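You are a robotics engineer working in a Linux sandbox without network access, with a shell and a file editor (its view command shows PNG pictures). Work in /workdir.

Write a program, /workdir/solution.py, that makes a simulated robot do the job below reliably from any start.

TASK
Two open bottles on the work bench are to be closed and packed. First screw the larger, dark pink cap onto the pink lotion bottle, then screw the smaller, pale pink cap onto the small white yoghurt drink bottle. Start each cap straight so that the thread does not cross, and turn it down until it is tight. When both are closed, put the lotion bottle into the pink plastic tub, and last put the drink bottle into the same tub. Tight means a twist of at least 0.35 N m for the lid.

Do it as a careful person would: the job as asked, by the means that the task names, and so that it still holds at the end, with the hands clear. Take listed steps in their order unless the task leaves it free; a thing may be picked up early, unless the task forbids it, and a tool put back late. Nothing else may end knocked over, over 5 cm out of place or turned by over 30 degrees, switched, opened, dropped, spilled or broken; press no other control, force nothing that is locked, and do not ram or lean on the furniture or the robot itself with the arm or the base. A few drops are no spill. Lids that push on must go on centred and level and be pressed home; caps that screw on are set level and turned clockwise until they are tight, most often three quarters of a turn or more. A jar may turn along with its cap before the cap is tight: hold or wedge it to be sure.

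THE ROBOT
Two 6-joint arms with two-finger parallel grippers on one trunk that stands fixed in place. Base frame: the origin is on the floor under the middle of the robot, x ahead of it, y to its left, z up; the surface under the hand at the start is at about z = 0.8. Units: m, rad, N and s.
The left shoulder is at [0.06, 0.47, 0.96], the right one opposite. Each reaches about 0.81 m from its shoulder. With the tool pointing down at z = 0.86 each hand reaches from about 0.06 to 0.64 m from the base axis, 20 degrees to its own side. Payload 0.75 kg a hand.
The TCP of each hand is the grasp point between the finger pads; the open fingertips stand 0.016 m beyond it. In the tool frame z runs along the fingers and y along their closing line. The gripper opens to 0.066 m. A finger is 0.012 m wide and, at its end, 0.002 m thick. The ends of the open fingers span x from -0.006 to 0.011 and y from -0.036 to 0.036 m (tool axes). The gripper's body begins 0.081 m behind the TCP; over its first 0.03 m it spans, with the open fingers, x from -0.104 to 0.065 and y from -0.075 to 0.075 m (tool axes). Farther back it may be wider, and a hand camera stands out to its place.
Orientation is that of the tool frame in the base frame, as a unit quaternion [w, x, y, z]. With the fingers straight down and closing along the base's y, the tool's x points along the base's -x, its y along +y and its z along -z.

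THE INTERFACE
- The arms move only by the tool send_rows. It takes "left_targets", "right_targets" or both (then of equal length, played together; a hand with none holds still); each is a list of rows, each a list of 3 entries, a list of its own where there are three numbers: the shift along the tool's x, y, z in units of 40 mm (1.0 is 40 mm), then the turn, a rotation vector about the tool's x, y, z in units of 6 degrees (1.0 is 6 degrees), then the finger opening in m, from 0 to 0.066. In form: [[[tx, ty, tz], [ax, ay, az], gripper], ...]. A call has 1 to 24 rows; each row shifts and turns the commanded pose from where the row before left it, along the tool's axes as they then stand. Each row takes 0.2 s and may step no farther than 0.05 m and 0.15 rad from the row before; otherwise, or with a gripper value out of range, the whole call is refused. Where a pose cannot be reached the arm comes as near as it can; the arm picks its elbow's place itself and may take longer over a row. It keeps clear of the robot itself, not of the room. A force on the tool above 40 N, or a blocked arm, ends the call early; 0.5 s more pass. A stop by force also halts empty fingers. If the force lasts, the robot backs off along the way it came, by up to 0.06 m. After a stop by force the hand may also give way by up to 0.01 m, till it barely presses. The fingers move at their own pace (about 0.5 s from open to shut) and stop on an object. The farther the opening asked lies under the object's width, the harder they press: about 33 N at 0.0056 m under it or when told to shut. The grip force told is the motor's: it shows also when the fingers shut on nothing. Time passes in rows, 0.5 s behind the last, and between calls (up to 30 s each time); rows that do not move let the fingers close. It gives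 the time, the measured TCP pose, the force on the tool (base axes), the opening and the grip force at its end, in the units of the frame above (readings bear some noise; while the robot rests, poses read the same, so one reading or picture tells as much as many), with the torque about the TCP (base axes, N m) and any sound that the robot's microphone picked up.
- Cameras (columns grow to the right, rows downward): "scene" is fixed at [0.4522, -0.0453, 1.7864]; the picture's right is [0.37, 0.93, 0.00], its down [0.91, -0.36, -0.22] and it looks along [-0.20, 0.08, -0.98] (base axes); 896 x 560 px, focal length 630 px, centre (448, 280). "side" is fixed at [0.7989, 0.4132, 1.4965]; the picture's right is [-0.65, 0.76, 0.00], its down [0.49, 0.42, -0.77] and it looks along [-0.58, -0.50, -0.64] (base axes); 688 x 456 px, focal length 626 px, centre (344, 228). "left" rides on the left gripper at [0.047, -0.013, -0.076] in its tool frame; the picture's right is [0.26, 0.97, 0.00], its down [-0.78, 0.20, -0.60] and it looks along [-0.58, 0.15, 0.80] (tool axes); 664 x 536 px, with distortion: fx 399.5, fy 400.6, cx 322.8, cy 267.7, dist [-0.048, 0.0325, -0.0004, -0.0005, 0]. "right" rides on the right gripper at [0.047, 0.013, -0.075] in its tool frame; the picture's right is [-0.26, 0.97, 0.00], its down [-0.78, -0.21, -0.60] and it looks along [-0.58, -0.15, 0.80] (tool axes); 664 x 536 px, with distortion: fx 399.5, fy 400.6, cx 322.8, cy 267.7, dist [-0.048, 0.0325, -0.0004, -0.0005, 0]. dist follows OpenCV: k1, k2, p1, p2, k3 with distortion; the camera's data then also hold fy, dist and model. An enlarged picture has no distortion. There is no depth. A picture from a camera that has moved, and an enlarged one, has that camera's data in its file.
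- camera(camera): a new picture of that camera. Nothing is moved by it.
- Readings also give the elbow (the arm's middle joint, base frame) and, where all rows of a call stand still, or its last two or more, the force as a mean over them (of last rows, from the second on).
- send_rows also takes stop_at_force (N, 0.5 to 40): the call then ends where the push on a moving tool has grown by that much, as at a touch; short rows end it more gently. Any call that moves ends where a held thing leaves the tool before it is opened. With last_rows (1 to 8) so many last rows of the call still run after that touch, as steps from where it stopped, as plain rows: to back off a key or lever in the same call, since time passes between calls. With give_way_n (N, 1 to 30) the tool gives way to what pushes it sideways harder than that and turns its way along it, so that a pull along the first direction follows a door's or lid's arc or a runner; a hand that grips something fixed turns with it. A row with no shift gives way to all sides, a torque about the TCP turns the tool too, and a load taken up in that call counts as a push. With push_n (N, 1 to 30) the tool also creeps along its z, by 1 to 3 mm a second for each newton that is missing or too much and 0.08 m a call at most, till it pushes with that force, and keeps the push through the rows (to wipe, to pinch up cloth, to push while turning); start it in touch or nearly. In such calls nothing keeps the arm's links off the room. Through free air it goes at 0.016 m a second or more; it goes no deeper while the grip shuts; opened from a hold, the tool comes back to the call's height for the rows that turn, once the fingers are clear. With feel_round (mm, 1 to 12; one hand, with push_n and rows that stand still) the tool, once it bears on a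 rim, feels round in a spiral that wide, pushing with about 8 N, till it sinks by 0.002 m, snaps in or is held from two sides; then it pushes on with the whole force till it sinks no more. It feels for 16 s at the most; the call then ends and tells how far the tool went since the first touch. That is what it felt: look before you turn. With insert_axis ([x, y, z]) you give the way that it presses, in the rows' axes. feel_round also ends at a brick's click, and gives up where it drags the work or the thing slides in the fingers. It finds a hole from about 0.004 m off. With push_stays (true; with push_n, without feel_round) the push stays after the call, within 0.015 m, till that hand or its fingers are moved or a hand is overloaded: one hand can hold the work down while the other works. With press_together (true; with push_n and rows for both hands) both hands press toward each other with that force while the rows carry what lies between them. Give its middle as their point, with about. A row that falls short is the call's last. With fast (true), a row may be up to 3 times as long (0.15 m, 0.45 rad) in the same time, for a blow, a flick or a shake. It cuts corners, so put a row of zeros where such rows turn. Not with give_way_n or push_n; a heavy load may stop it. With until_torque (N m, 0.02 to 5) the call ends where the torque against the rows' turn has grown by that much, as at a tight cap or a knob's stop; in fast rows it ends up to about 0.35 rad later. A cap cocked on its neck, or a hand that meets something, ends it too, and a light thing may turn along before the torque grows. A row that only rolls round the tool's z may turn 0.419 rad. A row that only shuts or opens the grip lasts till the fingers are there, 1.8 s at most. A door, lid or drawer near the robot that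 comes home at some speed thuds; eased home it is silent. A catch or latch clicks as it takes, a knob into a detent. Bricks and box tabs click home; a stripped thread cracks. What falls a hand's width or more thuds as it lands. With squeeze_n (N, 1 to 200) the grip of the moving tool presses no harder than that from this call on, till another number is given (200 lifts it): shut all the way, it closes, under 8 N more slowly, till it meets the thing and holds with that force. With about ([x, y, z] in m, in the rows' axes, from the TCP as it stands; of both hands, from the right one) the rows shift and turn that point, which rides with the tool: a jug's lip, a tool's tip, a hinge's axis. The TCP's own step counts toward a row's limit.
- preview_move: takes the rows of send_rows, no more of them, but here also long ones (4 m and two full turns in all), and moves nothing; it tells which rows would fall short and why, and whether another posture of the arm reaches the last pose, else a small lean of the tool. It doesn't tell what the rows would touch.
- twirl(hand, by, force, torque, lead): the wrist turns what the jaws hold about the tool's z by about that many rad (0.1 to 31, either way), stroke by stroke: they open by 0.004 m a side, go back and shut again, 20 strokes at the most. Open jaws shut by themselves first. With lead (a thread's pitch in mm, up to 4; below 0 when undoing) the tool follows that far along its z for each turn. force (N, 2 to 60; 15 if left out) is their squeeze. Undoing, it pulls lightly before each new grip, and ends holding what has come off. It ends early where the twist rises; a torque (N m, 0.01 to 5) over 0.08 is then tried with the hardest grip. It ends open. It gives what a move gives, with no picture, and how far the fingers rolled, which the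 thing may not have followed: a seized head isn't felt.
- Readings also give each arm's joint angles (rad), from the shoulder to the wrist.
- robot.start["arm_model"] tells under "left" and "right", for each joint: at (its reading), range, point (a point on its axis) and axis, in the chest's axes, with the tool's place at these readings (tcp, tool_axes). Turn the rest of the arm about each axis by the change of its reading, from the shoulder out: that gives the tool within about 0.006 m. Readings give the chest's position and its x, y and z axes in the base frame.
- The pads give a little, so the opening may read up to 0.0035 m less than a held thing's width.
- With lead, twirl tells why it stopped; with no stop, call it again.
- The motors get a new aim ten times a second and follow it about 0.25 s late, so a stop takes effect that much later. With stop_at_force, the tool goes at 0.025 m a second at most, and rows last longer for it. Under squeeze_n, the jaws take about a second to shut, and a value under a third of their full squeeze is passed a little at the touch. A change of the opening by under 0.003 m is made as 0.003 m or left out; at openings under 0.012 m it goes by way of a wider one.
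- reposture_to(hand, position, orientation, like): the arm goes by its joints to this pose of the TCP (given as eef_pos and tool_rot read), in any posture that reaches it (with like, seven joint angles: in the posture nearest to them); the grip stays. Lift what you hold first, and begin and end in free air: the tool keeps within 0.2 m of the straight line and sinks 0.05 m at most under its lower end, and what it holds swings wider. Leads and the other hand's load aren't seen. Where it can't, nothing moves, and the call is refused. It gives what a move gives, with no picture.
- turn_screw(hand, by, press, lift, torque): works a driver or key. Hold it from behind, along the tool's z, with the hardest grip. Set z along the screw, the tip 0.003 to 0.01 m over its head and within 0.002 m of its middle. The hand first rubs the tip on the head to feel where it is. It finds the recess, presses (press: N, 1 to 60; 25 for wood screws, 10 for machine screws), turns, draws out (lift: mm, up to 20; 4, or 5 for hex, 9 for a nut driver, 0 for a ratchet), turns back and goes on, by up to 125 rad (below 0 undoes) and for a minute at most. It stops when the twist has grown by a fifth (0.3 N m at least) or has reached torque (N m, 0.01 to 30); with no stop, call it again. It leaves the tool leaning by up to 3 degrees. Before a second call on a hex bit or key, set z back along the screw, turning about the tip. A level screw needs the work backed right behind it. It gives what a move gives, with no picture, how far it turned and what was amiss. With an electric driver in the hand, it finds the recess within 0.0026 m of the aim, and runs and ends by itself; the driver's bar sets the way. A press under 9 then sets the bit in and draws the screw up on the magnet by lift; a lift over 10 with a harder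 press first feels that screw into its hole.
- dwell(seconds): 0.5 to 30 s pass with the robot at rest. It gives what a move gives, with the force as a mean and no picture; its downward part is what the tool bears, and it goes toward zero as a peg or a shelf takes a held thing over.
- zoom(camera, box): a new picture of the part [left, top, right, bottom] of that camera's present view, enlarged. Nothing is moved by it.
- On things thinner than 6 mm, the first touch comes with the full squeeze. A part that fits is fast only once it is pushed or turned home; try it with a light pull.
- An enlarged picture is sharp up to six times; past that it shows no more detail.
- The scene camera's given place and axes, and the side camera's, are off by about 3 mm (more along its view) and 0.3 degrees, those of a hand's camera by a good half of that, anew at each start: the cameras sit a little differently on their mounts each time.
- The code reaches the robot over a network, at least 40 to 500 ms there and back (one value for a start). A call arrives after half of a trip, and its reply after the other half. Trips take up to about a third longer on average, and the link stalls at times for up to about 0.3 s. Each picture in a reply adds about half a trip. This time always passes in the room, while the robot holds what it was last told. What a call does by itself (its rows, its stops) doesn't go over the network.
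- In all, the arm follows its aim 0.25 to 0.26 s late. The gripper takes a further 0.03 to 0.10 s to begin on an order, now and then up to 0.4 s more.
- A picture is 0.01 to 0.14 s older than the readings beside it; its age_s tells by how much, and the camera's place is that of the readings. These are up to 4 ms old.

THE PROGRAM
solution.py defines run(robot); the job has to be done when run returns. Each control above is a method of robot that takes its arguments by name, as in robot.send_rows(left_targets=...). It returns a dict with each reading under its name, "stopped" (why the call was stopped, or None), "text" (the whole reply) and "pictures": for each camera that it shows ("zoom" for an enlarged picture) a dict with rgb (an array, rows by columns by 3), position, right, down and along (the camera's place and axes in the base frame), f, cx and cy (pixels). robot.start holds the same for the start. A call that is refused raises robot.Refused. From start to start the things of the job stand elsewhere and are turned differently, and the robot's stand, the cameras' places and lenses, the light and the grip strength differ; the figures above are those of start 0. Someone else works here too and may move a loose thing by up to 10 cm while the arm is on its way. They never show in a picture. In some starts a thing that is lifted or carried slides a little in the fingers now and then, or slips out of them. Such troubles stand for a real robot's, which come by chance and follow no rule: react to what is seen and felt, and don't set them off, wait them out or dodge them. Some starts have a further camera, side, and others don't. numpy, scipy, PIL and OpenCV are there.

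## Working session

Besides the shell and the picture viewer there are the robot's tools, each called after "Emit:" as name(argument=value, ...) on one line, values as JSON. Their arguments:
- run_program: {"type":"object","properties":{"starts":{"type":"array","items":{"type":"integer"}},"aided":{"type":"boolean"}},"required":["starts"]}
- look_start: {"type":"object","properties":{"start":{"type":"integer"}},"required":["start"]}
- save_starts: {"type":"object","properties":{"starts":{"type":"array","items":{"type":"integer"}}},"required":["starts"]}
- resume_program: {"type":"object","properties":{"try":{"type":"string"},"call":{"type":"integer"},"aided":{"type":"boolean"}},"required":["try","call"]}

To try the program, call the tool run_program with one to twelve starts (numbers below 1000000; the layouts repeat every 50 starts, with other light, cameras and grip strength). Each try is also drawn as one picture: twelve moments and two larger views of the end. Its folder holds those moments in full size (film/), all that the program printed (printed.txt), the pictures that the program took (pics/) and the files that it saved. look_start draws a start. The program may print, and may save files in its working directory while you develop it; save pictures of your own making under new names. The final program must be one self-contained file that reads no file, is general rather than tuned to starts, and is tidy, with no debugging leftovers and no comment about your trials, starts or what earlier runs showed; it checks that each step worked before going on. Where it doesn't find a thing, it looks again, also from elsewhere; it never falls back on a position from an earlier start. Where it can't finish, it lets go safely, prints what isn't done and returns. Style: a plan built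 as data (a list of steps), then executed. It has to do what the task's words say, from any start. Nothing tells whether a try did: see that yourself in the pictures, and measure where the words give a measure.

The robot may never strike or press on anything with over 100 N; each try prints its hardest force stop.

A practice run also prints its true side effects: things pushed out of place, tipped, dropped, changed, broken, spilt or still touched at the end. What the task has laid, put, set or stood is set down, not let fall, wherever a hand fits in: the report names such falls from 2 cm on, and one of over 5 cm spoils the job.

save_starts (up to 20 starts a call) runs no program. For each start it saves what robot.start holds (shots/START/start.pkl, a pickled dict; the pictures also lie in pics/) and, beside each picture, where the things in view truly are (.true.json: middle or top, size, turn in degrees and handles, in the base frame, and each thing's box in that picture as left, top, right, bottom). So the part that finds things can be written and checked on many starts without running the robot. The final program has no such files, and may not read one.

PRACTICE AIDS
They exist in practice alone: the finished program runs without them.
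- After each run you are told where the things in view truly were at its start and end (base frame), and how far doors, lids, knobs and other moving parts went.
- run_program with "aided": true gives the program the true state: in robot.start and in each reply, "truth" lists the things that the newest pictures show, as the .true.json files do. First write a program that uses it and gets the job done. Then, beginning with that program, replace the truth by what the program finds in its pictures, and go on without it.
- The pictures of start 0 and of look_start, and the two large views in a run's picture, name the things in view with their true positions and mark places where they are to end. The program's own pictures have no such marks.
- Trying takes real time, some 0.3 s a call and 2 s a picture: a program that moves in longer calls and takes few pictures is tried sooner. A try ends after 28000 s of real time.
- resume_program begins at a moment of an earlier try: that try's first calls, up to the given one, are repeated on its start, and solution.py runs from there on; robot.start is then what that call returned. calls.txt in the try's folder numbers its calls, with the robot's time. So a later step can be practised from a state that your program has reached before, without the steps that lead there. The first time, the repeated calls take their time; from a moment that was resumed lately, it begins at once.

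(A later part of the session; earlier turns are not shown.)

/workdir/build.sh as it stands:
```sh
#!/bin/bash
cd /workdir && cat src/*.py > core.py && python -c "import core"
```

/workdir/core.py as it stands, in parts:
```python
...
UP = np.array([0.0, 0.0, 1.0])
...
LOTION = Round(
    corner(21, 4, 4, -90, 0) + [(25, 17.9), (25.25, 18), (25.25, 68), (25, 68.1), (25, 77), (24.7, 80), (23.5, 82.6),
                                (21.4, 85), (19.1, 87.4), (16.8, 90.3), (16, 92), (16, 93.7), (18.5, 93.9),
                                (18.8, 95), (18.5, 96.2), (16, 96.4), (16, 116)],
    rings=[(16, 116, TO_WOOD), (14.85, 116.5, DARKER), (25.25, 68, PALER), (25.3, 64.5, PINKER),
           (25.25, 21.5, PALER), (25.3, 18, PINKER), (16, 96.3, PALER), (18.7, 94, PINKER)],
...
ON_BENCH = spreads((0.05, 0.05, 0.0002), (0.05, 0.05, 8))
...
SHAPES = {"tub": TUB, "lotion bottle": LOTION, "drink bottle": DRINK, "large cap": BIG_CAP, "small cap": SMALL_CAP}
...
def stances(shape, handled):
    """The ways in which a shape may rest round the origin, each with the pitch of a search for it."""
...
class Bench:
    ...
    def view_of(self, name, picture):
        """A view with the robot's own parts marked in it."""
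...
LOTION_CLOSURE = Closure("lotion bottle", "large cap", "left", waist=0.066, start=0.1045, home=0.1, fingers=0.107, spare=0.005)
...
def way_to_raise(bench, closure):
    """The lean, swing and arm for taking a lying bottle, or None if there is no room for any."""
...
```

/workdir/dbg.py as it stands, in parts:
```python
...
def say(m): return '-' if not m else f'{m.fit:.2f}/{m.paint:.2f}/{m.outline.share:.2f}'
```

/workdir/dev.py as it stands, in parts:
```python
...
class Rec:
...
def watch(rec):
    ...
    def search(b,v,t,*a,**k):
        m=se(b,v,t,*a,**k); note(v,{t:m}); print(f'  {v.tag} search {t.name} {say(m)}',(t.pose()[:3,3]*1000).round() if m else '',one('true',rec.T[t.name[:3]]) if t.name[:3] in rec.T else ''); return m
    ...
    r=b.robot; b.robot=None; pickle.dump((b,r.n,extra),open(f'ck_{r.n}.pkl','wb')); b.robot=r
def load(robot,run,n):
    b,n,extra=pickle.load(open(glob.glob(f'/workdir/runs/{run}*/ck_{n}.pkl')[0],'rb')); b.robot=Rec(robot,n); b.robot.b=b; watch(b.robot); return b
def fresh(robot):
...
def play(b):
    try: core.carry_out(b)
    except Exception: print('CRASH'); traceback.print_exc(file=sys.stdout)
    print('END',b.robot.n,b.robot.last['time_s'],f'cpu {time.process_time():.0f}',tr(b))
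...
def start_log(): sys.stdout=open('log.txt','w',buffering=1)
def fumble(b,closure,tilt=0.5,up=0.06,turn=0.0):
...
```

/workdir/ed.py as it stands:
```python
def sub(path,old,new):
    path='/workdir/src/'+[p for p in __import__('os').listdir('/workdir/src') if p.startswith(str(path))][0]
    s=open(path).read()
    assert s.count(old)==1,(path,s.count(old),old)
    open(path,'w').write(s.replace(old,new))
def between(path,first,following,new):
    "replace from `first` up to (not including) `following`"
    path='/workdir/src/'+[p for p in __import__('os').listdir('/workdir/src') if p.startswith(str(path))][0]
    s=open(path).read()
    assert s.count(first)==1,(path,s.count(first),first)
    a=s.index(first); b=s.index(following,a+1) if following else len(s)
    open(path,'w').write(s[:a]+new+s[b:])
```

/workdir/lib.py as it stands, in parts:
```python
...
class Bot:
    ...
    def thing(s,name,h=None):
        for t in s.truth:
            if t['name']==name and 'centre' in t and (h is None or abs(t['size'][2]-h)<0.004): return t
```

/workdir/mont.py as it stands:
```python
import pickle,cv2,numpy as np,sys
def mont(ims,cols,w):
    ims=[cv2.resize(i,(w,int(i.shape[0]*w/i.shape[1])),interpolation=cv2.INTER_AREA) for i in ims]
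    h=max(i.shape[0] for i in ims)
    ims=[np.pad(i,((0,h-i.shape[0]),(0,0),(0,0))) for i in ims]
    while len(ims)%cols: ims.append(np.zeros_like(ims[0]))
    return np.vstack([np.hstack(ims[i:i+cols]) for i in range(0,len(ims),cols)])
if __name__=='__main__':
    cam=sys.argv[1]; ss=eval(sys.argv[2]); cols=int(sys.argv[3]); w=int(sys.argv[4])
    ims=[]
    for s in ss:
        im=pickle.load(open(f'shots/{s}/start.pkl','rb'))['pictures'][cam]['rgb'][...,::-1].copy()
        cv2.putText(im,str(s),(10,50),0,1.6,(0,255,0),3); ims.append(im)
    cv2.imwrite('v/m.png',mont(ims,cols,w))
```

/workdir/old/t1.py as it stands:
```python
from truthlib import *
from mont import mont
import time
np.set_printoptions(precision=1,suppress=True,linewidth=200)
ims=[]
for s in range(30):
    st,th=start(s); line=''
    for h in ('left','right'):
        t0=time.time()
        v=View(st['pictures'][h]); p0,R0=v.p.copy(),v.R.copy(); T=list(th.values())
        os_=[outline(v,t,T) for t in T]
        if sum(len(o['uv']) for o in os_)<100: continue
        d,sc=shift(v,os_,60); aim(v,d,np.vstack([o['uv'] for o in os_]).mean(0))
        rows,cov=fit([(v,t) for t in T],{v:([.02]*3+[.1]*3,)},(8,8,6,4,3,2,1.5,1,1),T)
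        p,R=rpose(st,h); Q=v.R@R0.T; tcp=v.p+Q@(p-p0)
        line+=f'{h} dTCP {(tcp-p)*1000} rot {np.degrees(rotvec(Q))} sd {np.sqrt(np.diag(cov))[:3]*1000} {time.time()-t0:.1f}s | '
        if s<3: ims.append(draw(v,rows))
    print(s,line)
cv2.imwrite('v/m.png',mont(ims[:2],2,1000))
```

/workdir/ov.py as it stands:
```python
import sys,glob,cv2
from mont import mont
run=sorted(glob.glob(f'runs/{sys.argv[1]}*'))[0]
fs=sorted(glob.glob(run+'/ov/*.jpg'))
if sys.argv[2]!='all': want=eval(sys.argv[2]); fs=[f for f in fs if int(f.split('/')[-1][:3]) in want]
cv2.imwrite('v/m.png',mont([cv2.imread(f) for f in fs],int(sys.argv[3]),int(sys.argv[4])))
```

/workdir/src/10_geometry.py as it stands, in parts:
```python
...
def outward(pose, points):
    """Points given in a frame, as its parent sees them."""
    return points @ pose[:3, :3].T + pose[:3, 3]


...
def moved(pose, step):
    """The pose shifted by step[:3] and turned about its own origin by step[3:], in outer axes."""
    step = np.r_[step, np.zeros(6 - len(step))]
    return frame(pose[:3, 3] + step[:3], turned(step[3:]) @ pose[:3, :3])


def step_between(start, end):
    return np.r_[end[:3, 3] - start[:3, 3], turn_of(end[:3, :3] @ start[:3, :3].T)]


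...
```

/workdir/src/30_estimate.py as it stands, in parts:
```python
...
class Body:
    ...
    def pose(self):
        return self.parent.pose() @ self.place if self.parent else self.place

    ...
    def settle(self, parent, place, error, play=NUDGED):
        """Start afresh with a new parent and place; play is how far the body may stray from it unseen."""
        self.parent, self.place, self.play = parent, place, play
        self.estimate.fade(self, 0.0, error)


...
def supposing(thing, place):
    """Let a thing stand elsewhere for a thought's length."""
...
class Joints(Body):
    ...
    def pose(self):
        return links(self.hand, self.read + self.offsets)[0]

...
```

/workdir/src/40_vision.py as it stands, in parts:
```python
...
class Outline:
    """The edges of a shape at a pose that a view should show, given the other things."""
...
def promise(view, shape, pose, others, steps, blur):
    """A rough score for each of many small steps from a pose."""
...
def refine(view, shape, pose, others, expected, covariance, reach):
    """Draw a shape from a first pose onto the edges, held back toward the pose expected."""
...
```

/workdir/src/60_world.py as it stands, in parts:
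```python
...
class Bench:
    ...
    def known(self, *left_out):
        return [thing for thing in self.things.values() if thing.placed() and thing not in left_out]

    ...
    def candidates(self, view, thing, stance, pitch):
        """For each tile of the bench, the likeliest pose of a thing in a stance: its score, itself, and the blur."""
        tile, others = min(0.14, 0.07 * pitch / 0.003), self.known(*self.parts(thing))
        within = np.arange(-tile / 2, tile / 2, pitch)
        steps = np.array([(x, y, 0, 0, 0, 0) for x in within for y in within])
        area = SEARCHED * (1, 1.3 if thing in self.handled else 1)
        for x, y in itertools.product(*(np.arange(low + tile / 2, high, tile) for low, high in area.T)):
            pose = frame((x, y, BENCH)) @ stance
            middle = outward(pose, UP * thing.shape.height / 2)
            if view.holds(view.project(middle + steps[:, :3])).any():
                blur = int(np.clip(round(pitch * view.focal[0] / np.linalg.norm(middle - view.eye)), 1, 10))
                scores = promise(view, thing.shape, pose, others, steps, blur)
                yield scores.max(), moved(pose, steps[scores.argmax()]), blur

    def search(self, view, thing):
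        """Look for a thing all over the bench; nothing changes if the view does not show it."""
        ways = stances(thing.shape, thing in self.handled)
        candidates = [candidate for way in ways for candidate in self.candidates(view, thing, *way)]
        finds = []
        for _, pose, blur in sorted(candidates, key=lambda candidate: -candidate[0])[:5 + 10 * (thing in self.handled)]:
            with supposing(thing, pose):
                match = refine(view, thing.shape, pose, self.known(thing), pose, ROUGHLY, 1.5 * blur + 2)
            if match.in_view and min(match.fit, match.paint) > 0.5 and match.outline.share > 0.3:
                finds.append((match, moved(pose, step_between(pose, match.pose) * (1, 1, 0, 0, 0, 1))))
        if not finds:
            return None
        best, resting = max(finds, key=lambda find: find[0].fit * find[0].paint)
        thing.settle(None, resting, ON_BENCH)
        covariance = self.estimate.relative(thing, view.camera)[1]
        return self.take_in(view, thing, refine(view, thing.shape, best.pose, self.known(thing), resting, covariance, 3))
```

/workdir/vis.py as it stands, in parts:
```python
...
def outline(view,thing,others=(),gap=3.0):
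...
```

```bash
cd /workdir; cat a.txt; grep -v "route\|drove" runs/056_start34/log.txt | cut -c1-200 | head -70
```

```text
2  WRONG lotion bottle side 0.70/0.95/1.00 [ -8. -10.] miss  | lot - tilt 0 d 0 8s | dri - tilt 0 d 0 6s
8  miss  | lot 0.63/1.00/0.98 tilt 0 d 2 10s | dri - tilt 0 d 0 8s
9  miss  | lot - tilt 0 d 0 8s | dri 0.83/1.00/0.85 tilt 0 d 0 6s
10  miss  | lot - tilt 0 d 0 11s | dri - tilt 0 d 0 8s
11  miss  | lot - tilt 0 d 0 9s | dri - tilt 0 d 0 7s
12  miss  | lot 0.71/1.00/1.00 tilt 0 d 2 12s | dri 0.69/0.98/0.32 tilt 0 d 359 9s FALSE scene 0.73/0.98/0.33 good True [ 0.65 -0.2   0.8 ] tilt 0
13  miss  | lot 0.79/0.98/1.00 tilt 0 d 1 10s | dri 0.70/0.99/1.00 tilt 0 d 1 8s
14  miss  | lot 0.78/0.93/1.00 tilt 0 d 1 12s | dri - tilt 0 d 0 12s
15  miss  | lot - tilt 0 d 0 16s | dri - tilt 0 d 0 12s FALSE side 0.58/1.00/0.34 good True [0.56 0.42 0.82] tilt 90
16  WRONG large cap side 0.99/1.00/1.00 [12. -6.] miss  | lot - tilt 0 d 0 16s | dri 0.82/1.00/1.00 tilt 0 d 2 13s
17  miss  | lot 0.79/0.99/1.00 tilt 0 d 1 11s | dri 0.97/1.00/0.77 tilt 0 d 1 10s
18  miss  | lot 0.71/1.00/1.00 tilt 0 d 1 13s | dri 0.93/0.88/1.00 tilt 0 d 0 8s
19  miss  | lot 0.76/1.00/1.00 tilt 0 d 1 18s | dri 0.90/0.92/1.00 tilt 0 d 1 13s FALSE side 0.75/1.00/0.40 good True [ 0.73 -0.34  0.82] tilt 90
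20  miss  | lot 0.66/1.00/1.00 tilt 0 d 2 15s | dri 0.82/0.97/1.00 tilt 0 d 1 12s
21  WRONG tub scene 0.98/0.99/1.00 [ -3. -15.] WRONG lotion bottle scene 0.73/1.00/1.00 [ -1. -15.] WRONG drink bottle scene 0.87/1.00/1.00 [ -2. -14.] WRONG large cap scene 0.71/0.96/1.00 [ -2. -14.] WRONG small cap scene 1.00/1.00/1.00 [ -4. -15.] miss  | lot 0.75/1.00/1.00 tilt 0 d 1 16s | dri 0.88/1.00/1.00 tilt 0 d 0 11s
22  miss  | lot 0.89/1.00/0.97 tilt 0 d 0 13s | dri 0.83/1.00/1.00 tilt 0 d 1 10s
23  miss  | lot 0.89/1.00/1.00 tilt 0 d 1 14s | dri 0.82/1.00/1.00 tilt 0 d 1 10s
24  miss  | lot 0.52/1.00/1.00 tilt 0 d 0 15s | dri 0.87/0.96/1.00 tilt 0 d 1 12s
25  WRONG tub scene 0.96/0.97/1.00 [ -0. -17.] WRONG lotion bottle scene 0.88/0.99/1.00 [ -1. -18.] WRONG drink bottle scene 0.78/0.95/1.00 [  1. -18.] WRONG small cap scene 1.00/0.99/1.00 [  1. -21.] miss  | lot 0.86/0.99/1.00 tilt 0 d 0 15s | dri 0.78/0.95/1.00 tilt 0 d 1 11s
26  miss  | lot 0.80/1.00/1.00 tilt 0 d 2 12s | dri 0.91/0.92/1.00 tilt 0 d 2 11s
27  miss  | lot 0.78/1.00/1.00 tilt 0 d 1 15s FALSE side 0.56/0.99/0.31 good True [ 0.42 -0.02  0.8 ] tilt 0 | dri 0.82/0.95/1.00 tilt 0 d 1 12s FALSE side 0.44/1.00/0.50 good False [0.58 0.38 0.82] tilt 90
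28  miss  | lot 0.83/0.99/1.00 tilt 0 d 0 14s | dri 0.79/0.97/1.00 tilt 0 d 1 8s
29  miss  | lot 0.87/1.00/0.62 tilt 0 d 1 10s | dri 0.82/1.00/1.00 tilt 0 d 0 8s
30  miss large cap | lot 0.76/1.00/0.58 tilt 0 d 1 11s | dri 0.72/1.00/1.00 tilt 0 d 1 8s FALSE side 0.52/0.95/0.32 good True [0.29 0.23 0.82] tilt 90
31  miss  | lot 0.89/0.99/1.00 tilt 0 d 1 10s | dri - tilt 0 d 0 7s
32  miss  | lot 0.77/1.00/1.00 tilt 0 d 0 11s | dri 0.83/1.00/1.00 tilt 0 d 1 9s
33  miss  | lot 0.82/0.97/1.00 tilt 0 d 1 8s | dri - tilt 0 d 0 6s FALSE side 0.52/1.00/0.38 good True [0.39 0.08 0.82] tilt 90
34  WRONG large cap scene 1.00/1.00/1.00 [11. -6.] WRONG small cap scene 1.00/1.00/1.00 [11. -6.] miss  | lot - tilt 0 d 0 11s | dri 0.78/1.00/1.00 tilt 0 d 1 8s
35  WRONG large cap side 0.97/1.00/1.00 [  8. -18.] miss small cap | lot 0.72/1.00/1.00 tilt 0 d 1 11s | dri 0.94/1.00/1.00 tilt 0 d 2 8s FALSE side 0.73/1.00/0.31 good True [ 0.58 -0.53  0.82] tilt 90
36  miss  | lot 0.70/1.00/1.00 tilt 0 d 2 12s | dri 0.54/1.00/0.39 tilt 90 d 388 9s
37  miss  | lot 0.79/0.98/1.00 tilt 0 d 2 10s | dri - tilt 0 d 0 8s
38  miss  | lot 0.95/1.00/1.00 tilt 0 d 0 10s | dri 0.87/1.00/1.00 tilt 0 d 1 8s
39  miss  | lot 0.74/1.00/1.00 tilt 0 d 3 12s | dri 0.44/0.96/0.32 tilt 90 d 117 10s
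40  miss  | lot 0.77/1.00/1.00 tilt 0 d 1 12s | dri 0.91/0.99/1.00 tilt 0 d 1 9s
41  miss  | lot 0.80/0.99/0.93 tilt 0 d 1 11s | dri 0.84/0.99/1.00 tilt 0 d 1 8s
42  WRONG small cap scene 0.80/0.75/0.43 [  7. 382.] miss  | lot 0.93/1.00/1.00 tilt 0 d 1 11s | dri 0.90/1.00/1.00 tilt 0 d 1 8s
43  miss  | lot 0.80/1.00/1.00 tilt 0 d 2 12s | dri 0.95/0.79/1.00 tilt 0 d 1 10s
44  miss  | lot - tilt 0 d 0 12s | dri - tilt 0 d 0 9s
45  miss  | lot 0.74/0.99/1.00 tilt 0 d 2 13s | dri 0.89/0.93/1.00 tilt 0 d 1 10s
46  miss large cap | lot 0.80/1.00/1.00 tilt 0 d 2 13s | dri 0.88/0.97/1.00 tilt 0 d 2 10s
47  miss  | lot - tilt 0 d 0 13s | dri - tilt 0 d 0 10s
48  miss  | lot - tilt 0 d 0 10s | dri - tilt 0 d 0 7s
49  miss  | lot 0.92/1.00/1.00 tilt 0 d 2 12s | dri 0.78/0.96/1.00 tilt 0 d 0 8s
=== put the lotion bottle into the tub call 307 t 467.4
  STOW right [35. -8.  4.] head 16 lean 38 gap 3 reach 0.591
  309_right lar:0.88/0.53/1.00 sma:0.98/1.00/1.00 lot:0.75/0.99/0.73 dri:0.79/0.98/0.71 
  312_right lar:0.97/0.84/1.00 lot:0.98/1.00/0.15 
  314_right lar:0.90/0.82/1.00 lot:0.92/1.00/0.20 
  316_right lar:0.85/0.96/1.00 lot:0.87/1.00/0.27 
  heave 22 share 0.57 est z 812.7 t1.1 fz -10.0 lot 281,25,812 y-30 t2
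  heave 9 share 1.10 est z 823.1 t2.0 fz -6.9 lot 279,27,822 y-30 t3
  321_right lar:0.82/1.00/0.66 lot:0.87/1.00/0.27 
  [324] TEXT heard: thud
Could not put the lotion bottle into the tub: the lotion bottle has slipped out of the right hand.
=== take the hands away call 325 t 504.5
=== find the things call 332 t 516.6
  335_scene tub:0.90/0.93/1.00 sma:1.00/1.00/1.00 dri:0.68/0.96/0.58 
  335_scene search lotion bottle -  true 283,-2,790 y56 t90
  336_side tub:0.68/1.00/1.00 sma:0.85/1.00/1.00 dri:0.84/1.00/0.78 
  336_side search lotion bottle -  true 283,-2,790 y56 t90
  337_scene tub:0.97/0.92/1.00 sma:0.97/1.00/1.00 dri:0.69/0.95/0.53 
  337_scene search lotion bottle -  true 283,-2,790 y56 t90
  338_side tub:0.79/1.00/1.00 sma:0.85/1.00/1.00 dri:0.84/1.00/0.77 
  338_side search lotion bottle -  true 283,-2,790 y56 t90
  341_left tub:0.95/1.00/0.78 
  341_left search lotion bottle -  true 283,-2,790 y56 t90
  345_right tub:0.85/1.00/1.00 sma:0.96/1.00/1.00 dri:0.92/1.00/0.71 
  345_right search lotion bottle -  true 283,-2,790 y56 t90
  349_left tub:0.95/1.00/1.00 sma:0.83/1.00/1.00 dri:0.86/1.00/0.75 
  349_left search lotion bottle -  true 283,-2,790 y56 t90
  353_right sma:0.99/0.96/0.99 tub:0.95/0.99/0.76 dri:0.69/0.81/0.70 
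  353_right search lotion bottle -  true 283,-2,790 y56 t90
  357_left  
  357_left search lotion bottle -  true 283,-2,790 y56 t90
  361_right sma:1.00/1.00/1.00 dri:0.80/0.98/0.71 
  361_right search lotion bottle -  true 283,-2,790 y56 t90
Could not find the things: not to be seen: lotion bottle.
=== take the hands away call 362 t 592.6
=== find the things call 368 t 599.1
  371_scene tub:0.92/0.92/1.00 sma:1.00/1.00/1.00 dri:0.66/0.96/0.55 
  371_scene search lotion bottle -  true 283,-2,790 y56 t90
  372_side tub:0.67/1.00/1.00 sma:0.83/1.00/1.00 dri:0.85/1.00/0.77 
  372_side search lotion bottle -  true 283,-2,790 y56 t90
  373_scene tub:0.96/0.93/1.00 sma:0.97/1.00/1.00 dri:0.67/0.95/0.55 
  373_scene search lotion bottle -  true 283,-2,790 y56 t90
  374_side tub:0.79/1.00/1.00 sma:0.87/1.00/1.00 dri:0.90/1.00/0.75 
  374_side search lotion bottle -  true 283,-2,790 y56 t90
  377_left tub:0.94/1.00/0.77 
  377_left search lotion bottle -  true 283,-2,790 y56 t90
  381_right tub:0.84/1.00/1.00 sma:0.95/1.00/1.00 dri:0.93/1.00/0.69 
  381_right search lotion bottle -  true 283,-2,790 y56 t90
  385_left tub:0.96/1.00/1.00 sma:0.84/1.00/1.00 dri:0.83/1.00/0.77 
  385_left search lotion bottle -  true 283,-2,790 y56 t90
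  389_right sma:0.99/0.98/0.98 tub:0.91/0.99/0.76 dri:0.69/0.80/0.70 
  389_right search lotion bottle -  true 283,-2,790 y56 t90
  393_left  
  393_left search lotion bottle -  true 283,-2,790 y56 t90
  397_right sma:1.00/1.00/1.00 dri:0.80/0.98/0.74 
  397_right search lotion bottle -  true 283,-2,790 y56 t90
Could not find the things: not to be seen: lotion bottle.
=== take the hands away call 398 t 675.7
=== find the things call 404 t 682.1
  407_scene tub:0.92/0.93/1.00 sma:1.00/1.00/1.00 dri:0.65/0.96/0.56 
  407_scene search lotion bottle -  true 283,-2,790 y56 t90
  408_side tub:0.67/1.00/1.00 sma:0.83/1.00/1.00 dri:0.85/1.00/0.77 
  408_side search lotion bottle -  true 283,-2,790 y56 t90
  409_scene tub:0.96/0.92/1.00 sma:0.97/1.00/1.00 dri:0.68/0.96/0.56 
  409_scene search lotion bottle -  true 283,-2,790 y56 t90
  410_side tub:0.79/1.00/1.00 sma:0.85/1.00/1.00 dri:0.86/1.00/0.76 
  410_side search lotion bottle -  true 283,-2,790 y56 t90
  413_left tub:0.93/1.00/0.79 
  413_left search lotion bottle -  true 283,-2,790 y56 t90
  417_right tub:0.84/1.00/1.00 sma:0.97/1.00/1.00 dri:0.92/1.00/0.71 
```

```bash
cd /workdir; ls runs/056_start34/pics | head -30; ls runs/056_start34/ck_* | head -30 | tr '\n' ' '; python3 ov.py 056_start34 "[335,336,345,353]" 2 700
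```

```text
353_right.json
353_right.png
356_right.json
356_right.png
358_right.json
358_right.png
360_right.json
360_right.png
365_right.json
365_right.png
380_zoom.json
380_zoom.png
381_zoom.json
381_zoom.png
382_scene.json
382_scene.png
383_side.json
383_side.png
386_left.json
386_left.png
390_right.json
390_right.png
395_left.json
395_left.png
399_right.json
399_right.png
403_left.json
403_left.png
408_right.json
408_right.png
runs/056_start34/ck_307.pkl runs/056_start34/ck_325.pkl runs/056_start34/ck_332.pkl runs/056_start34/ck_362.pkl runs/056_start34/ck_368.pkl runs/056_start34/ck_398.pkl runs/056_start34/ck_404.pkl runs/056_start34/ck_434.pkl runs/056_start34/ck_440.pkl runs/056_start34/ck_470.pkl runs/056_start34/ck_476.pkl runs/056_start34/ck_506.pkl 
```

View /workdir/v/m.png

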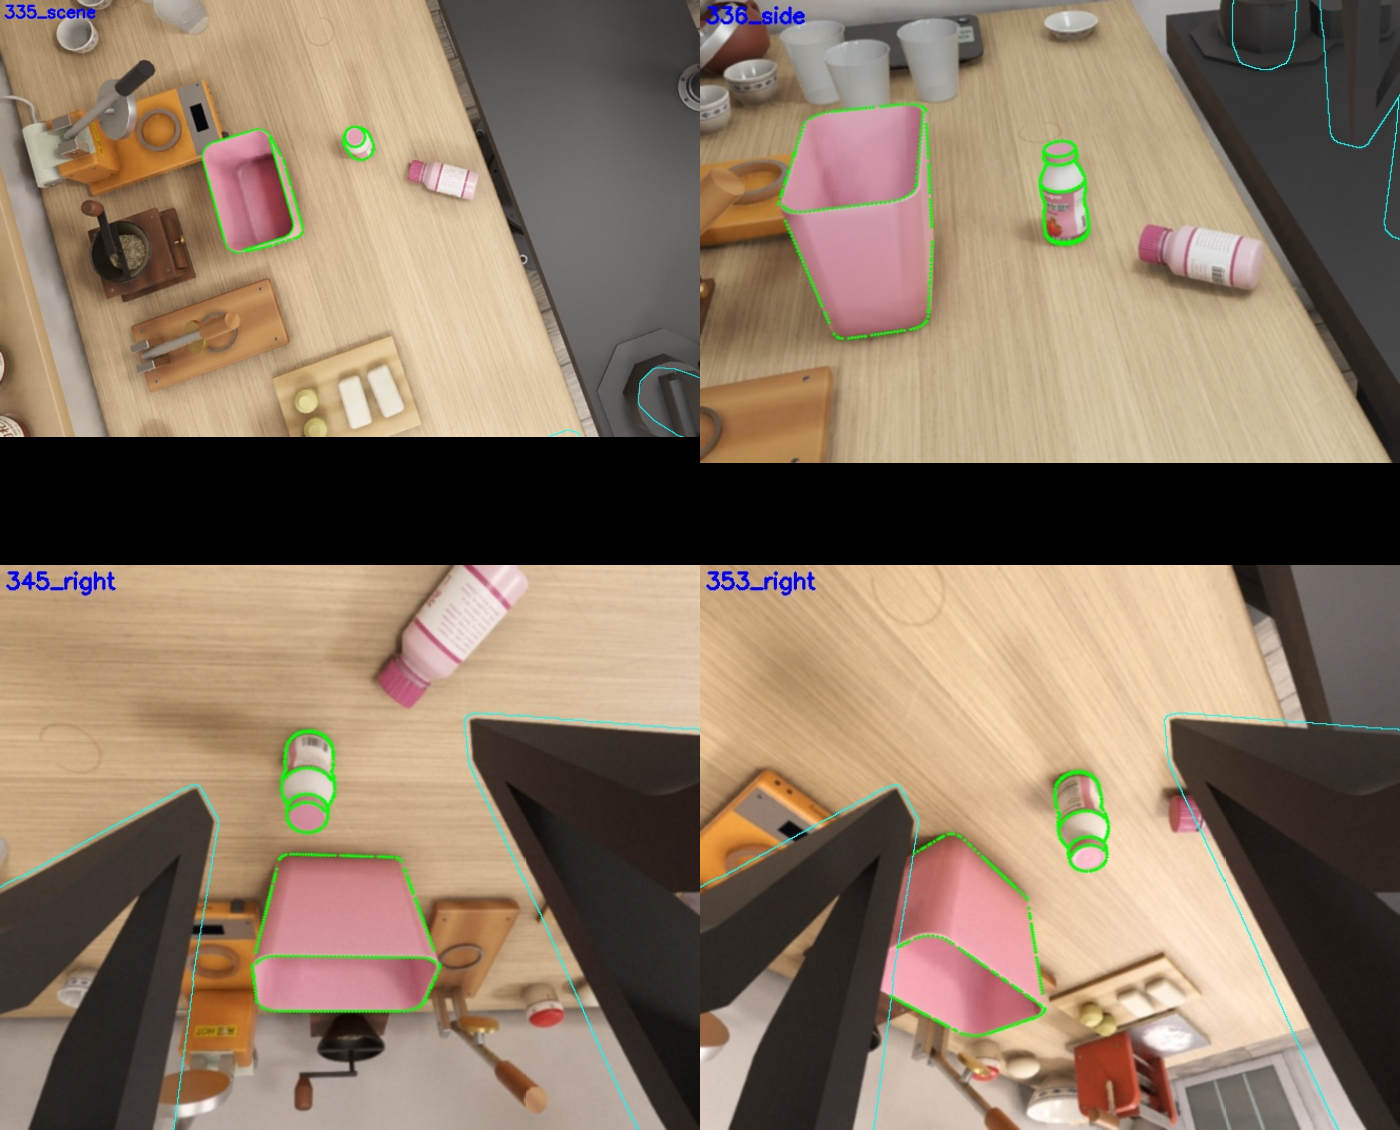

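```bash
cd /workdir; cat > t2.py <<'E'
import pickle,json,time
from dbg import *
import core
from PIL import Image
def pic(path):
    d=json.load(open(path+'.json')); d['rgb']=np.array(Image.open(path+'.png').convert('RGB')); return d
b,n,_=pickle.load(open('runs/056_start34/ck_362.pkl','rb'))
p=pic('runs/056_start34/pics/380_zoom'); print({k:v for k,v in p.items() if k!='rgb'})
v=b.view_of('scene',p); t=b.things['lotion bottle']; print(t.shape is LOTION, t in b.handled, len(stances(t.shape,True)))
E
python3 t2.py
```

```text
{'position': [0.3543, 0.1731, 2.1519], 'right': [-0.9427, 0.3336, 0.0], 'down': [0.3301, 0.9329, -0.1442], 'along': [-0.0481, -0.1359, -0.9896], 'f': 970.3, 'cx': 562.1, 'cy': 224.5, 'age_s': 0.095}
False True 1
```

```bash
cd /workdir; python3 - <<'E'
s=open('dev.py').read()
s=s.replace("b.robot=Rec(robot,n); b.robot.b=b; watch(b.robot); return b","b.robot=Rec(robot,n); b.robot.b=b; watch(b.robot); return rebind(b)")
s=s.replace("def load(","""def rebind(b):
    for n,t in b.things.items(): t.shape=core.SHAPES[n]
    if not hasattr(b,'handled'): b.handled={t for t in b.things.values() if t in b.tight or any(c.parent is t for c in b.tight)}
    return b
def load(""")
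open('dev.py','w').write(s)
from ed import *
sub(60,"if match.in_view and min(match.fit, match.paint) > 0.5 and match.outline.share > 0.3:","if match.in_view and min(match.fit, match.paint) > 0.5 and match.fit * match.outline.share > 0.35:")
E
./build.sh; cat >> t2.py <<'E'
from dev import rebind
rebind(b)
for cam,f in (('scene','380_zoom'),('side','381_zoom'),('scene','382_scene'),('side','383_side')):
    t.settle(None,None,ON_BENCH); v=b.view_of(cam,pic('runs/056_start34/pics/'+f)); t0=time.process_time(); m=b.search(v,t)
    print(cam,say(m),m and (outward(t.pose(),UP*0.058)*1e3).round(),m and t.pose()[:3,2],time.process_time()-t0)
print(way_to_raise(b,LOTION_CLOSURE))
E
python3 t2.py
```

```text
{'position': [0.3543, 0.1731, 2.1519], 'right': [-0.9427, 0.3336, 0.0], 'down': [0.3301, 0.9329, -0.1442], 'along': [-0.0481, -0.1359, -0.9896], 'f': 970.3, 'cx': 562.1, 'cy': 224.5, 'age_s': 0.095}
False True 1
scene 0.96/1.00/0.82 [285.  -5. 825.] [ 0.82 -0.57  0.  ] 10.649040675
side - None None 8.982791622999999
scene 0.91/1.00/0.82 [285.  -5. 825.] [ 0.82 -0.57  0.  ] 11.367632745000002
side - None None 8.807379534000003Traceback (most recent call last):
  File "/workdir/t2.py", line 15, in <module>
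    print(way_to_raise(b,LOTION_CLOSURE))
          ~~~~~~~~~~~~^^^^^^^^^^^^^^^^^^
  File "/workdir/core.py", line 1470, in way_to_raise
    return roomiest(itertools.product((HOLDING_LEAN, 1.2, 1.0), fanned(0.12, 0.24), bench.arms.values()), room_for, 0.0)
  File "/workdir/core.py", line 1406, in roomiest
    room = room_of(choice)
  File "/workdir/core.py", line 1465, in room_for
    pose = lying_grip(closure, bottle.pose(), *way[:2])
  File "/workdir/core.py", line 1456, in lying_grip
    down = -UP @ pose[:3, :3]
                 ~~~~^^^^^^^^
TypeError: 'NoneType' object is not subscriptable
```

```bash
cd /workdir; python3 - <<'E'
exec(open('t2.py').read().split("for cam,f in")[0])
v=b.view_of('scene',pic('runs/056_start34/pics/380_zoom')); m=b.search(v,t); P=t.pose()
print(way_to_raise(b,LOTION_CLOSURE))
v=b.view_of('side',pic('runs/056_start34/pics/381_zoom'))
m=refine(v,t.shape,P,b.known(t),P,ROUGHLY,8); print(say(m),len(m.outline),step_between(P,m.pose))
c=[c for w in stances(t.shape,True) for c in b.candidates(v,t,*w)]
for s,p,bl in sorted(c,key=lambda c:-c[0])[:8]:
    with supposing(t,p): m=refine(v,t.shape,p,b.known(t),p,ROUGHLY,1.5*bl+2)
    print(round(s,2),p[:3,3]*1e3,p[:3,2],bl,say(m))
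print(P[:3,3]*1e3,P[:3,2])
E
```

```text
{'position': [0.3543, 0.1731, 2.1519], 'right': [-0.9427, 0.3336, 0.0], 'down': [0.3301, 0.9329, -0.1442], 'along': [-0.0481, -0.1359, -0.9896], 'f': 970.3, 'cx': 562.1, 'cy': 224.5, 'age_s': 0.095}
False True 1
(np.float64(1.4486232791552935), np.float64(-0.24), <core.Arm object at 0x7f9a313027b0>)
0.86/1.00/0.84 280 [-0.   -0.   -0.   -0.   -0.    0.01]
0.8 [ 399.92 -166.84  825.25] [-0.31 -0.95  0.  ] 5 0.26/1.00/0.13
0.76 [ 724.81 -234.9   825.25] [-0.67 -0.74  0.  ] 5 0.19/1.00/0.30
0.76 [ 715.   -245.77  825.25] [-0.5  -0.87  0.  ] 5 0.26/1.00/0.27
0.74 [ 563.94 -298.32  825.25] [ 0.1  -0.99  0.  ] 5 0.00/0.00/0.00
0.74 [ 727.92 -184.84  825.25] [-0.31 -0.95  0.  ] 5 0.23/1.00/0.50
0.74 [ 680.06 -280.32  825.25] [-0.1  -0.99  0.  ] 5 0.00/0.00/0.00
0.73 [ 732.92 -261.91  825.25] [-0.81 -0.59  0.  ] 5 0.29/1.00/0.26
0.72 [ 733.   -189.77  825.25] [-0.5  -0.87  0.  ] 5 0.19/1.00/0.34
[237.14  28.25 825.25] [ 0.82 -0.57  0.  ]
```

```bash
cd /workdir; python3 - <<'E'
from ed import *
sub(60,'''                scores = promise(view, thing.shape, pose, others, steps, blur)
                yield scores.max(), moved(pose, steps[scores.argmax()]), blur
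''','''                pose = moved(pose, steps[promise(view, thing.shape, pose, others, steps, blur).argmax()])
                share = Outline(view, thing.shape, pose, others, most=60).share
                yield min(share, 0.7) * promise(view, thing.shape, pose, others, np.zeros((1, 6)), blur)[0], pose, blur
''')
sub(60,"[:5 + 10 * (thing in self.handled)]:","[:8]:")
E
./build.sh; sed -i '$d' t2.py; python3 t2.py; export OMP_NUM_THREADS=1 OPENBLAS_NUM_THREADS=1; (nohup python3 t1.py 12 15 19 27 30 33 35 36 39 42 46 2 6 > a.txt 2>&1 &)
```

```text
{'position': [0.3543, 0.1731, 2.1519], 'right': [-0.9427, 0.3336, 0.0], 'down': [0.3301, 0.9329, -0.1442], 'along': [-0.0481, -0.1359, -0.9896], 'f': 970.3, 'cx': 562.1, 'cy': 224.5, 'age_s': 0.095}
False True 1
scene 0.96/1.00/0.82 [285.  -5. 825.] [ 0.82 -0.57  0.  ] 17.342711512
side 0.86/1.00/0.84 [283.  -6. 825.] [ 0.83 -0.56  0.  ] 15.631105923999996
scene 0.89/1.00/0.82 [285.  -5. 825.] [ 0.82 -0.57  0.  ] 19.006221372
side 0.69/0.75/0.90 [283.  -6. 825.] [ 0.83 -0.56  0.  ] 15.946976230000004
```

Emit:
resume_program(try="054_start34", call=307, aided=true)

```text
start 34: the program ran to its end; ended at 686 s after 115 calls; force stops 0; side effects: none; picture: runs/057_start34/film.png
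truly, at the start (base frame, m): lotion bottle middle [0.31, 0.0, 0.858], turned -27.0 degrees; yoghurt drink middle [0.405, -0.108, 0.851], turned 137.0 degrees; pink strainer tub top [0.591, -0.072, 0.804], turned -92.0 degrees; lid middle [0.3, -0.2, 0.805], turned -90.0 degrees; lid middle [0.3, 0.18, 0.81], turned -90.0 degrees; pink strainer tub middle [0.591, -0.072, 0.876], turned -92.0 degrees; cup sealer lever middle [0.725, -0.25, 1.033], turned to -0.0 degrees (shut 0.0, open 44.0)
truly, at the end (base frame, m): lotion bottle middle [0.604, -0.034, 0.862], turned -89.0 degrees; yoghurt drink middle [0.6, -0.098, 0.855], turned 83.0 degrees; pink strainer tub top [0.589, -0.071, 0.804], turned -93.0 degrees; takeaway cup middle [0.53, -0.49, 0.848], turned -90.0 degrees; stiff noodle dough bar middle [0.5, 0.31, 0.821], turned -86.0 degrees; sauce dish middle [0.32, -0.65, 0.812], turned -90.0 degrees
truly, parts that move: cup sealer lever turns from 0 (shut) to 44 (open) degrees: -0 at the start, -0 to -0 on the way, -0 at the end; noodle press crank turns from 0 (shut) to 360 (open) degrees: 0 at the start, 0 to 0 on the way, 0 at the end; cup sealer power switch turns from -10 (shut) to 10 (open) degrees: -10 at the start, -10 to -10 on the way, -10 at the end; tea spoon drawer slides from 0 (shut) to 328 (open) mm: 0 at the start, 0 to 0 on the way, 0 at the end; pastry tool drawer slides from 0 (shut) to 328 (open) mm: 0 at the start, 0 to 0 on the way, 0 at the end; cake press lever turns from 0 (shut) to 44 (open) degrees: -0 at the start, -0 to -0 on the way, -0 at the end; sesame mill crank turns from 0 (shut) to 360 (open) degrees: -0 at the start, -0 to -0 on the way, -0 at the end; sesame mill drawer slides from 0 (shut) to 74 (open) mm: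 0 at the start, 0 to 0 on the way, 0 at the end
```

```bash
cd /workdir; cat a.txt; grep -v "drove" runs/057_start34/log.txt | cut -c1-210 | sed -n 10,110p
```

```text
12  miss  | lot 0.71/1.00/1.00 tilt 0 d 2 19s | dri 0.79/0.98/1.00 tilt 0 d 1 13s
15  miss  | lot 0.73/1.00/1.00 tilt 0 d 0 19s | dri 0.75/1.00/1.00 tilt 0 d 0 14s
19  miss  | lot 0.76/1.00/1.00 tilt 0 d 1 19s | dri 0.90/0.92/1.00 tilt 0 d 1 14s FALSE side 0.54/0.96/0.74 good True [0.71 0.4  0.82] tilt 90
27  miss  | lot 0.78/1.00/1.00 tilt 0 d 1 19s | dri 0.81/0.96/1.00 tilt 0 d 1 15s
30  miss large cap | lot 0.76/1.00/0.58 tilt 0 d 1 19s | dri 0.72/1.00/1.00 tilt 0 d 1 15s
33  miss  | lot 0.82/0.97/1.00 tilt 0 d 1 14s | dri - tilt 0 d 0 10s
  [325] TEXT heard: thud
Could not put the lotion bottle into the tub: the lotion bottle has slipped out of the right hand.
=== take the hands away call 326 t 504.9
=== find the things call 333 t 517.2
  336_scene tub:0.90/0.92/1.00 sma:1.00/1.00/1.00 dri:0.65/0.96/0.56 
  336_scene search lotion bottle 0.83/1.00/0.56 [236.  46. 800.] true 234,49,800 y-27 t0
=== put the lotion bottle into the tub call 338 t 539.6
  STOW right [35. -8.  4.] head 16 lean 38 gap 3 reach 0.591
  340_right lot:0.63/1.00/0.60 lar:0.93/0.20/0.59 dri:0.99/1.00/0.23 
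  343_right lar:0.93/0.32/1.00 lot:0.94/1.00/0.17 
  345_right lar:0.85/0.45/1.00 lot:0.89/1.00/0.21 
  351_right lar:0.82/1.00/1.00 lot:0.85/1.00/0.28 
  355_right lar:0.86/0.88/1.00 lot:0.87/1.00/0.28 
  heave 22 share 0.57 est z 812.6 t1.2 fz -8.9 lot 233,52,812 y-26 t1
  heave 9 share 1.07 est z 822.9 t2.3 fz -7.2 lot 234,53,822 y-26 t2
  360_right lar:0.81/1.00/0.62 lot:0.76/1.00/0.29 
  route 360 from [236.  52. 822.] [1.24 0.3  1.72 0.   0.43 0.01] free 11: [236.  52. 994.] f16 [1.24 0.22 1.23 0.01 1.02 0.  ]
  route 361 from [235.  50. 995.] [1.24 0.21 1.25 0.01 1.01 0.01] free 164: [ 561.  -78. 1020.] f63 [ 512. -139. 1156.] f75 [601. -42. 991.] f50 [ 0.8   0.7   0.56 -0.43  1.11  0.56]
  365_right lar:0.72/1.00/0.65 lot:0.98/1.00/0.28 
  366_scene sma:1.00/1.00/1.00 dri:0.83/0.99/0.55 tub:0.74/0.90/0.52 lar:0.83/1.00/0.50 lot:0.69/1.00/0.43 
  367_side sma:0.80/1.00/0.75 tub:0.59/1.00/0.92 lot:0.73/0.96/0.80 dri:0.79/1.00/0.77 lar:0.83/1.00/0.59 
  369_right lar:0.68/1.00/0.64 lot:0.95/1.00/0.28 
  371_right lar:0.72/0.93/0.65 lot:0.95/0.90/0.28 tub:1.00/1.00/0.17 
  373_right lar:0.87/1.00/0.42 tub:0.97/1.00/0.14 
  LETGO est [601. -41. 813.] t1 true lot 602,-38,811 y-81 t2
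  382_scene tub:0.67/0.95/1.00 lar:0.73/1.00/0.71 sma:1.00/1.00/1.00 dri:0.89/0.99/0.55 lot:0.95/0.72/0.48 
  383_side tub:0.65/1.00/1.00 sma:0.83/1.00/1.00 dri:0.83/1.00/0.78 lar:1.00/1.00/0.28 
=== put the drink bottle into the tub call 383 t 618.2
  STOW right [-28.  -8.   4.] head -3 lean 34 gap 0 reach 0.578
  385_right sma:0.99/1.00/1.00 dri:0.79/0.92/0.73 tub:0.86/0.97/0.66 
  388_right sma:0.96/1.00/1.00 tub:0.77/0.98/0.70 dri:0.68/0.88/0.25 
  392_right sma:0.85/1.00/1.00 tub:0.79/0.96/0.63 dri:0.84/0.85/0.31 
  395_right sma:0.84/1.00/1.00 tub:0.77/0.95/0.60 dri:0.63/0.79/0.41 
  heave 22 share 0.76 est z 816.7 t2.0 fz -7.7 dri 405,-105,816 y133 t2
  399_right sma:0.81/1.00/0.70 tub:0.73/0.99/0.52 dri:0.72/0.65/0.42 
  route 399 from [ 406. -109.  817.] [ 0.8   0.2   1.9   0.04  0.42 -0.04] free 17: [ 406. -109.  989.] f28 [0.8  0.09 1.44 0.02 1.02 0.  ]
  route 400 from [ 406. -113.  986.] [0.8  0.08 1.47 0.   1.   0.02] free 110: [ 566. -134. 1026.] f54 [ 535. -174. 1115.] f80 [ 595. -103.  991.] f52 [ 0.81  0.62  0.75 -0.64  1.21  0.92]
  404_right sma:0.74/1.00/0.72 dri:0.75/0.90/0.42 
  405_scene lar:0.71/1.00/1.00 tub:0.70/0.93/0.63 lot:0.97/0.70/0.47 sma:0.94/1.00/0.30 dri:0.87/1.00/0.37 
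  406_side tub:0.61/1.00/0.95 dri:0.82/1.00/0.77 lar:1.00/1.00/0.28 sma:1.00/1.00/0.09 
  408_right sma:0.75/1.00/0.72 dri:0.85/0.96/0.41 tub:1.00/1.00/0.19 
  410_right sma:0.67/0.99/0.70 lar:0.88/1.00/0.46 dri:0.89/0.91/0.41 
  412_right tub:0.92/1.00/0.12 
  LETGO est [ 598. -102.  806.] t0 true dri 599,-97,806 y83 t0
  421_scene tub:0.69/0.96/1.00 lar:0.68/1.00/1.00 sma:0.87/1.00/0.86 dri:0.86/0.71/0.55 lot:0.96/0.73/0.47 
  422_side tub:0.65/1.00/1.00 sma:0.81/0.96/0.83 lar:1.00/1.00/0.28 
Both bottles are closed and in the tub.
END 422 684.1 cpu 36 lot 604,-34,804 y-89 t0 | dri 600,-98,804 y83 t0 | lar 604,-34,904 y67 t0 | sma 600,-98,901 y73 t0 | tub 589,-71,800 y-93 t0
```

```bash
cd /workdir; cat > solution.py <<'E'
import sys; sys.path.insert(0,'/workdir')
from dev import *
def run(robot):
    start_log(); b=load(robot,'056_start34',332)
    fumble(b,core.DRINK_CLOSURE,-0.7,0.07,1.2)
    play(b)
E
```

```text
(no output)
```

Emit:
resume_program(try="056_start34", call=332, aided=true)

```text
start 34: the program ran to its end; ended at 880 s after 193 calls; force stops 0; side effects: none; picture: runs/058_start34/film.png
truly, at the start (base frame, m): lotion bottle middle [0.31, 0.0, 0.858], turned -27.0 degrees; yoghurt drink middle [0.405, -0.108, 0.851], turned 137.0 degrees; pink strainer tub top [0.591, -0.072, 0.804], turned -92.0 degrees; lid middle [0.3, -0.2, 0.805], turned -90.0 degrees; lid middle [0.3, 0.18, 0.81], turned -90.0 degrees; pink strainer tub middle [0.591, -0.072, 0.876], turned -92.0 degrees; cup sealer lever middle [0.725, -0.25, 1.033], turned to -0.0 degrees (shut 0.0, open 44.0)
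truly, at the end (base frame, m): lotion bottle middle [0.6, -0.035, 0.862], turned 15.0 degrees; yoghurt drink middle [0.593, -0.099, 0.855], turned -96.0 degrees; pink strainer tub top [0.588, -0.069, 0.804], turned -95.0 degrees; takeaway cup middle [0.53, -0.49, 0.848], turned -90.0 degrees; stiff noodle dough bar middle [0.5, 0.31, 0.821], turned -86.0 degrees
truly, parts that move: cup sealer lever turns from 0 (shut) to 44 (open) degrees: -0 at the start, -0 to -0 on the way, -0 at the end; cup sealer power switch turns from -10 (shut) to 10 (open) degrees: -10 at the start, -10 to -10 on the way, -10 at the end; cake press lever turns from 0 (shut) to 44 (open) degrees: -0 at the start, -0 to -0 on the way, -0 at the end; sesame mill drawer slides from 0 (shut) to 74 (open) mm: 0 at the start, 0 to 0 on the way, 0 at the end; sesame mill crank turns from 0 (shut) to 360 (open) degrees: -0 at the start, -0 to -0 on the way, -0 at the end; kitchen scale tare button slides from 0 (shut) to 2 (open) mm: -0 at the start, -0 to -0 on the way, -0 at the end
```

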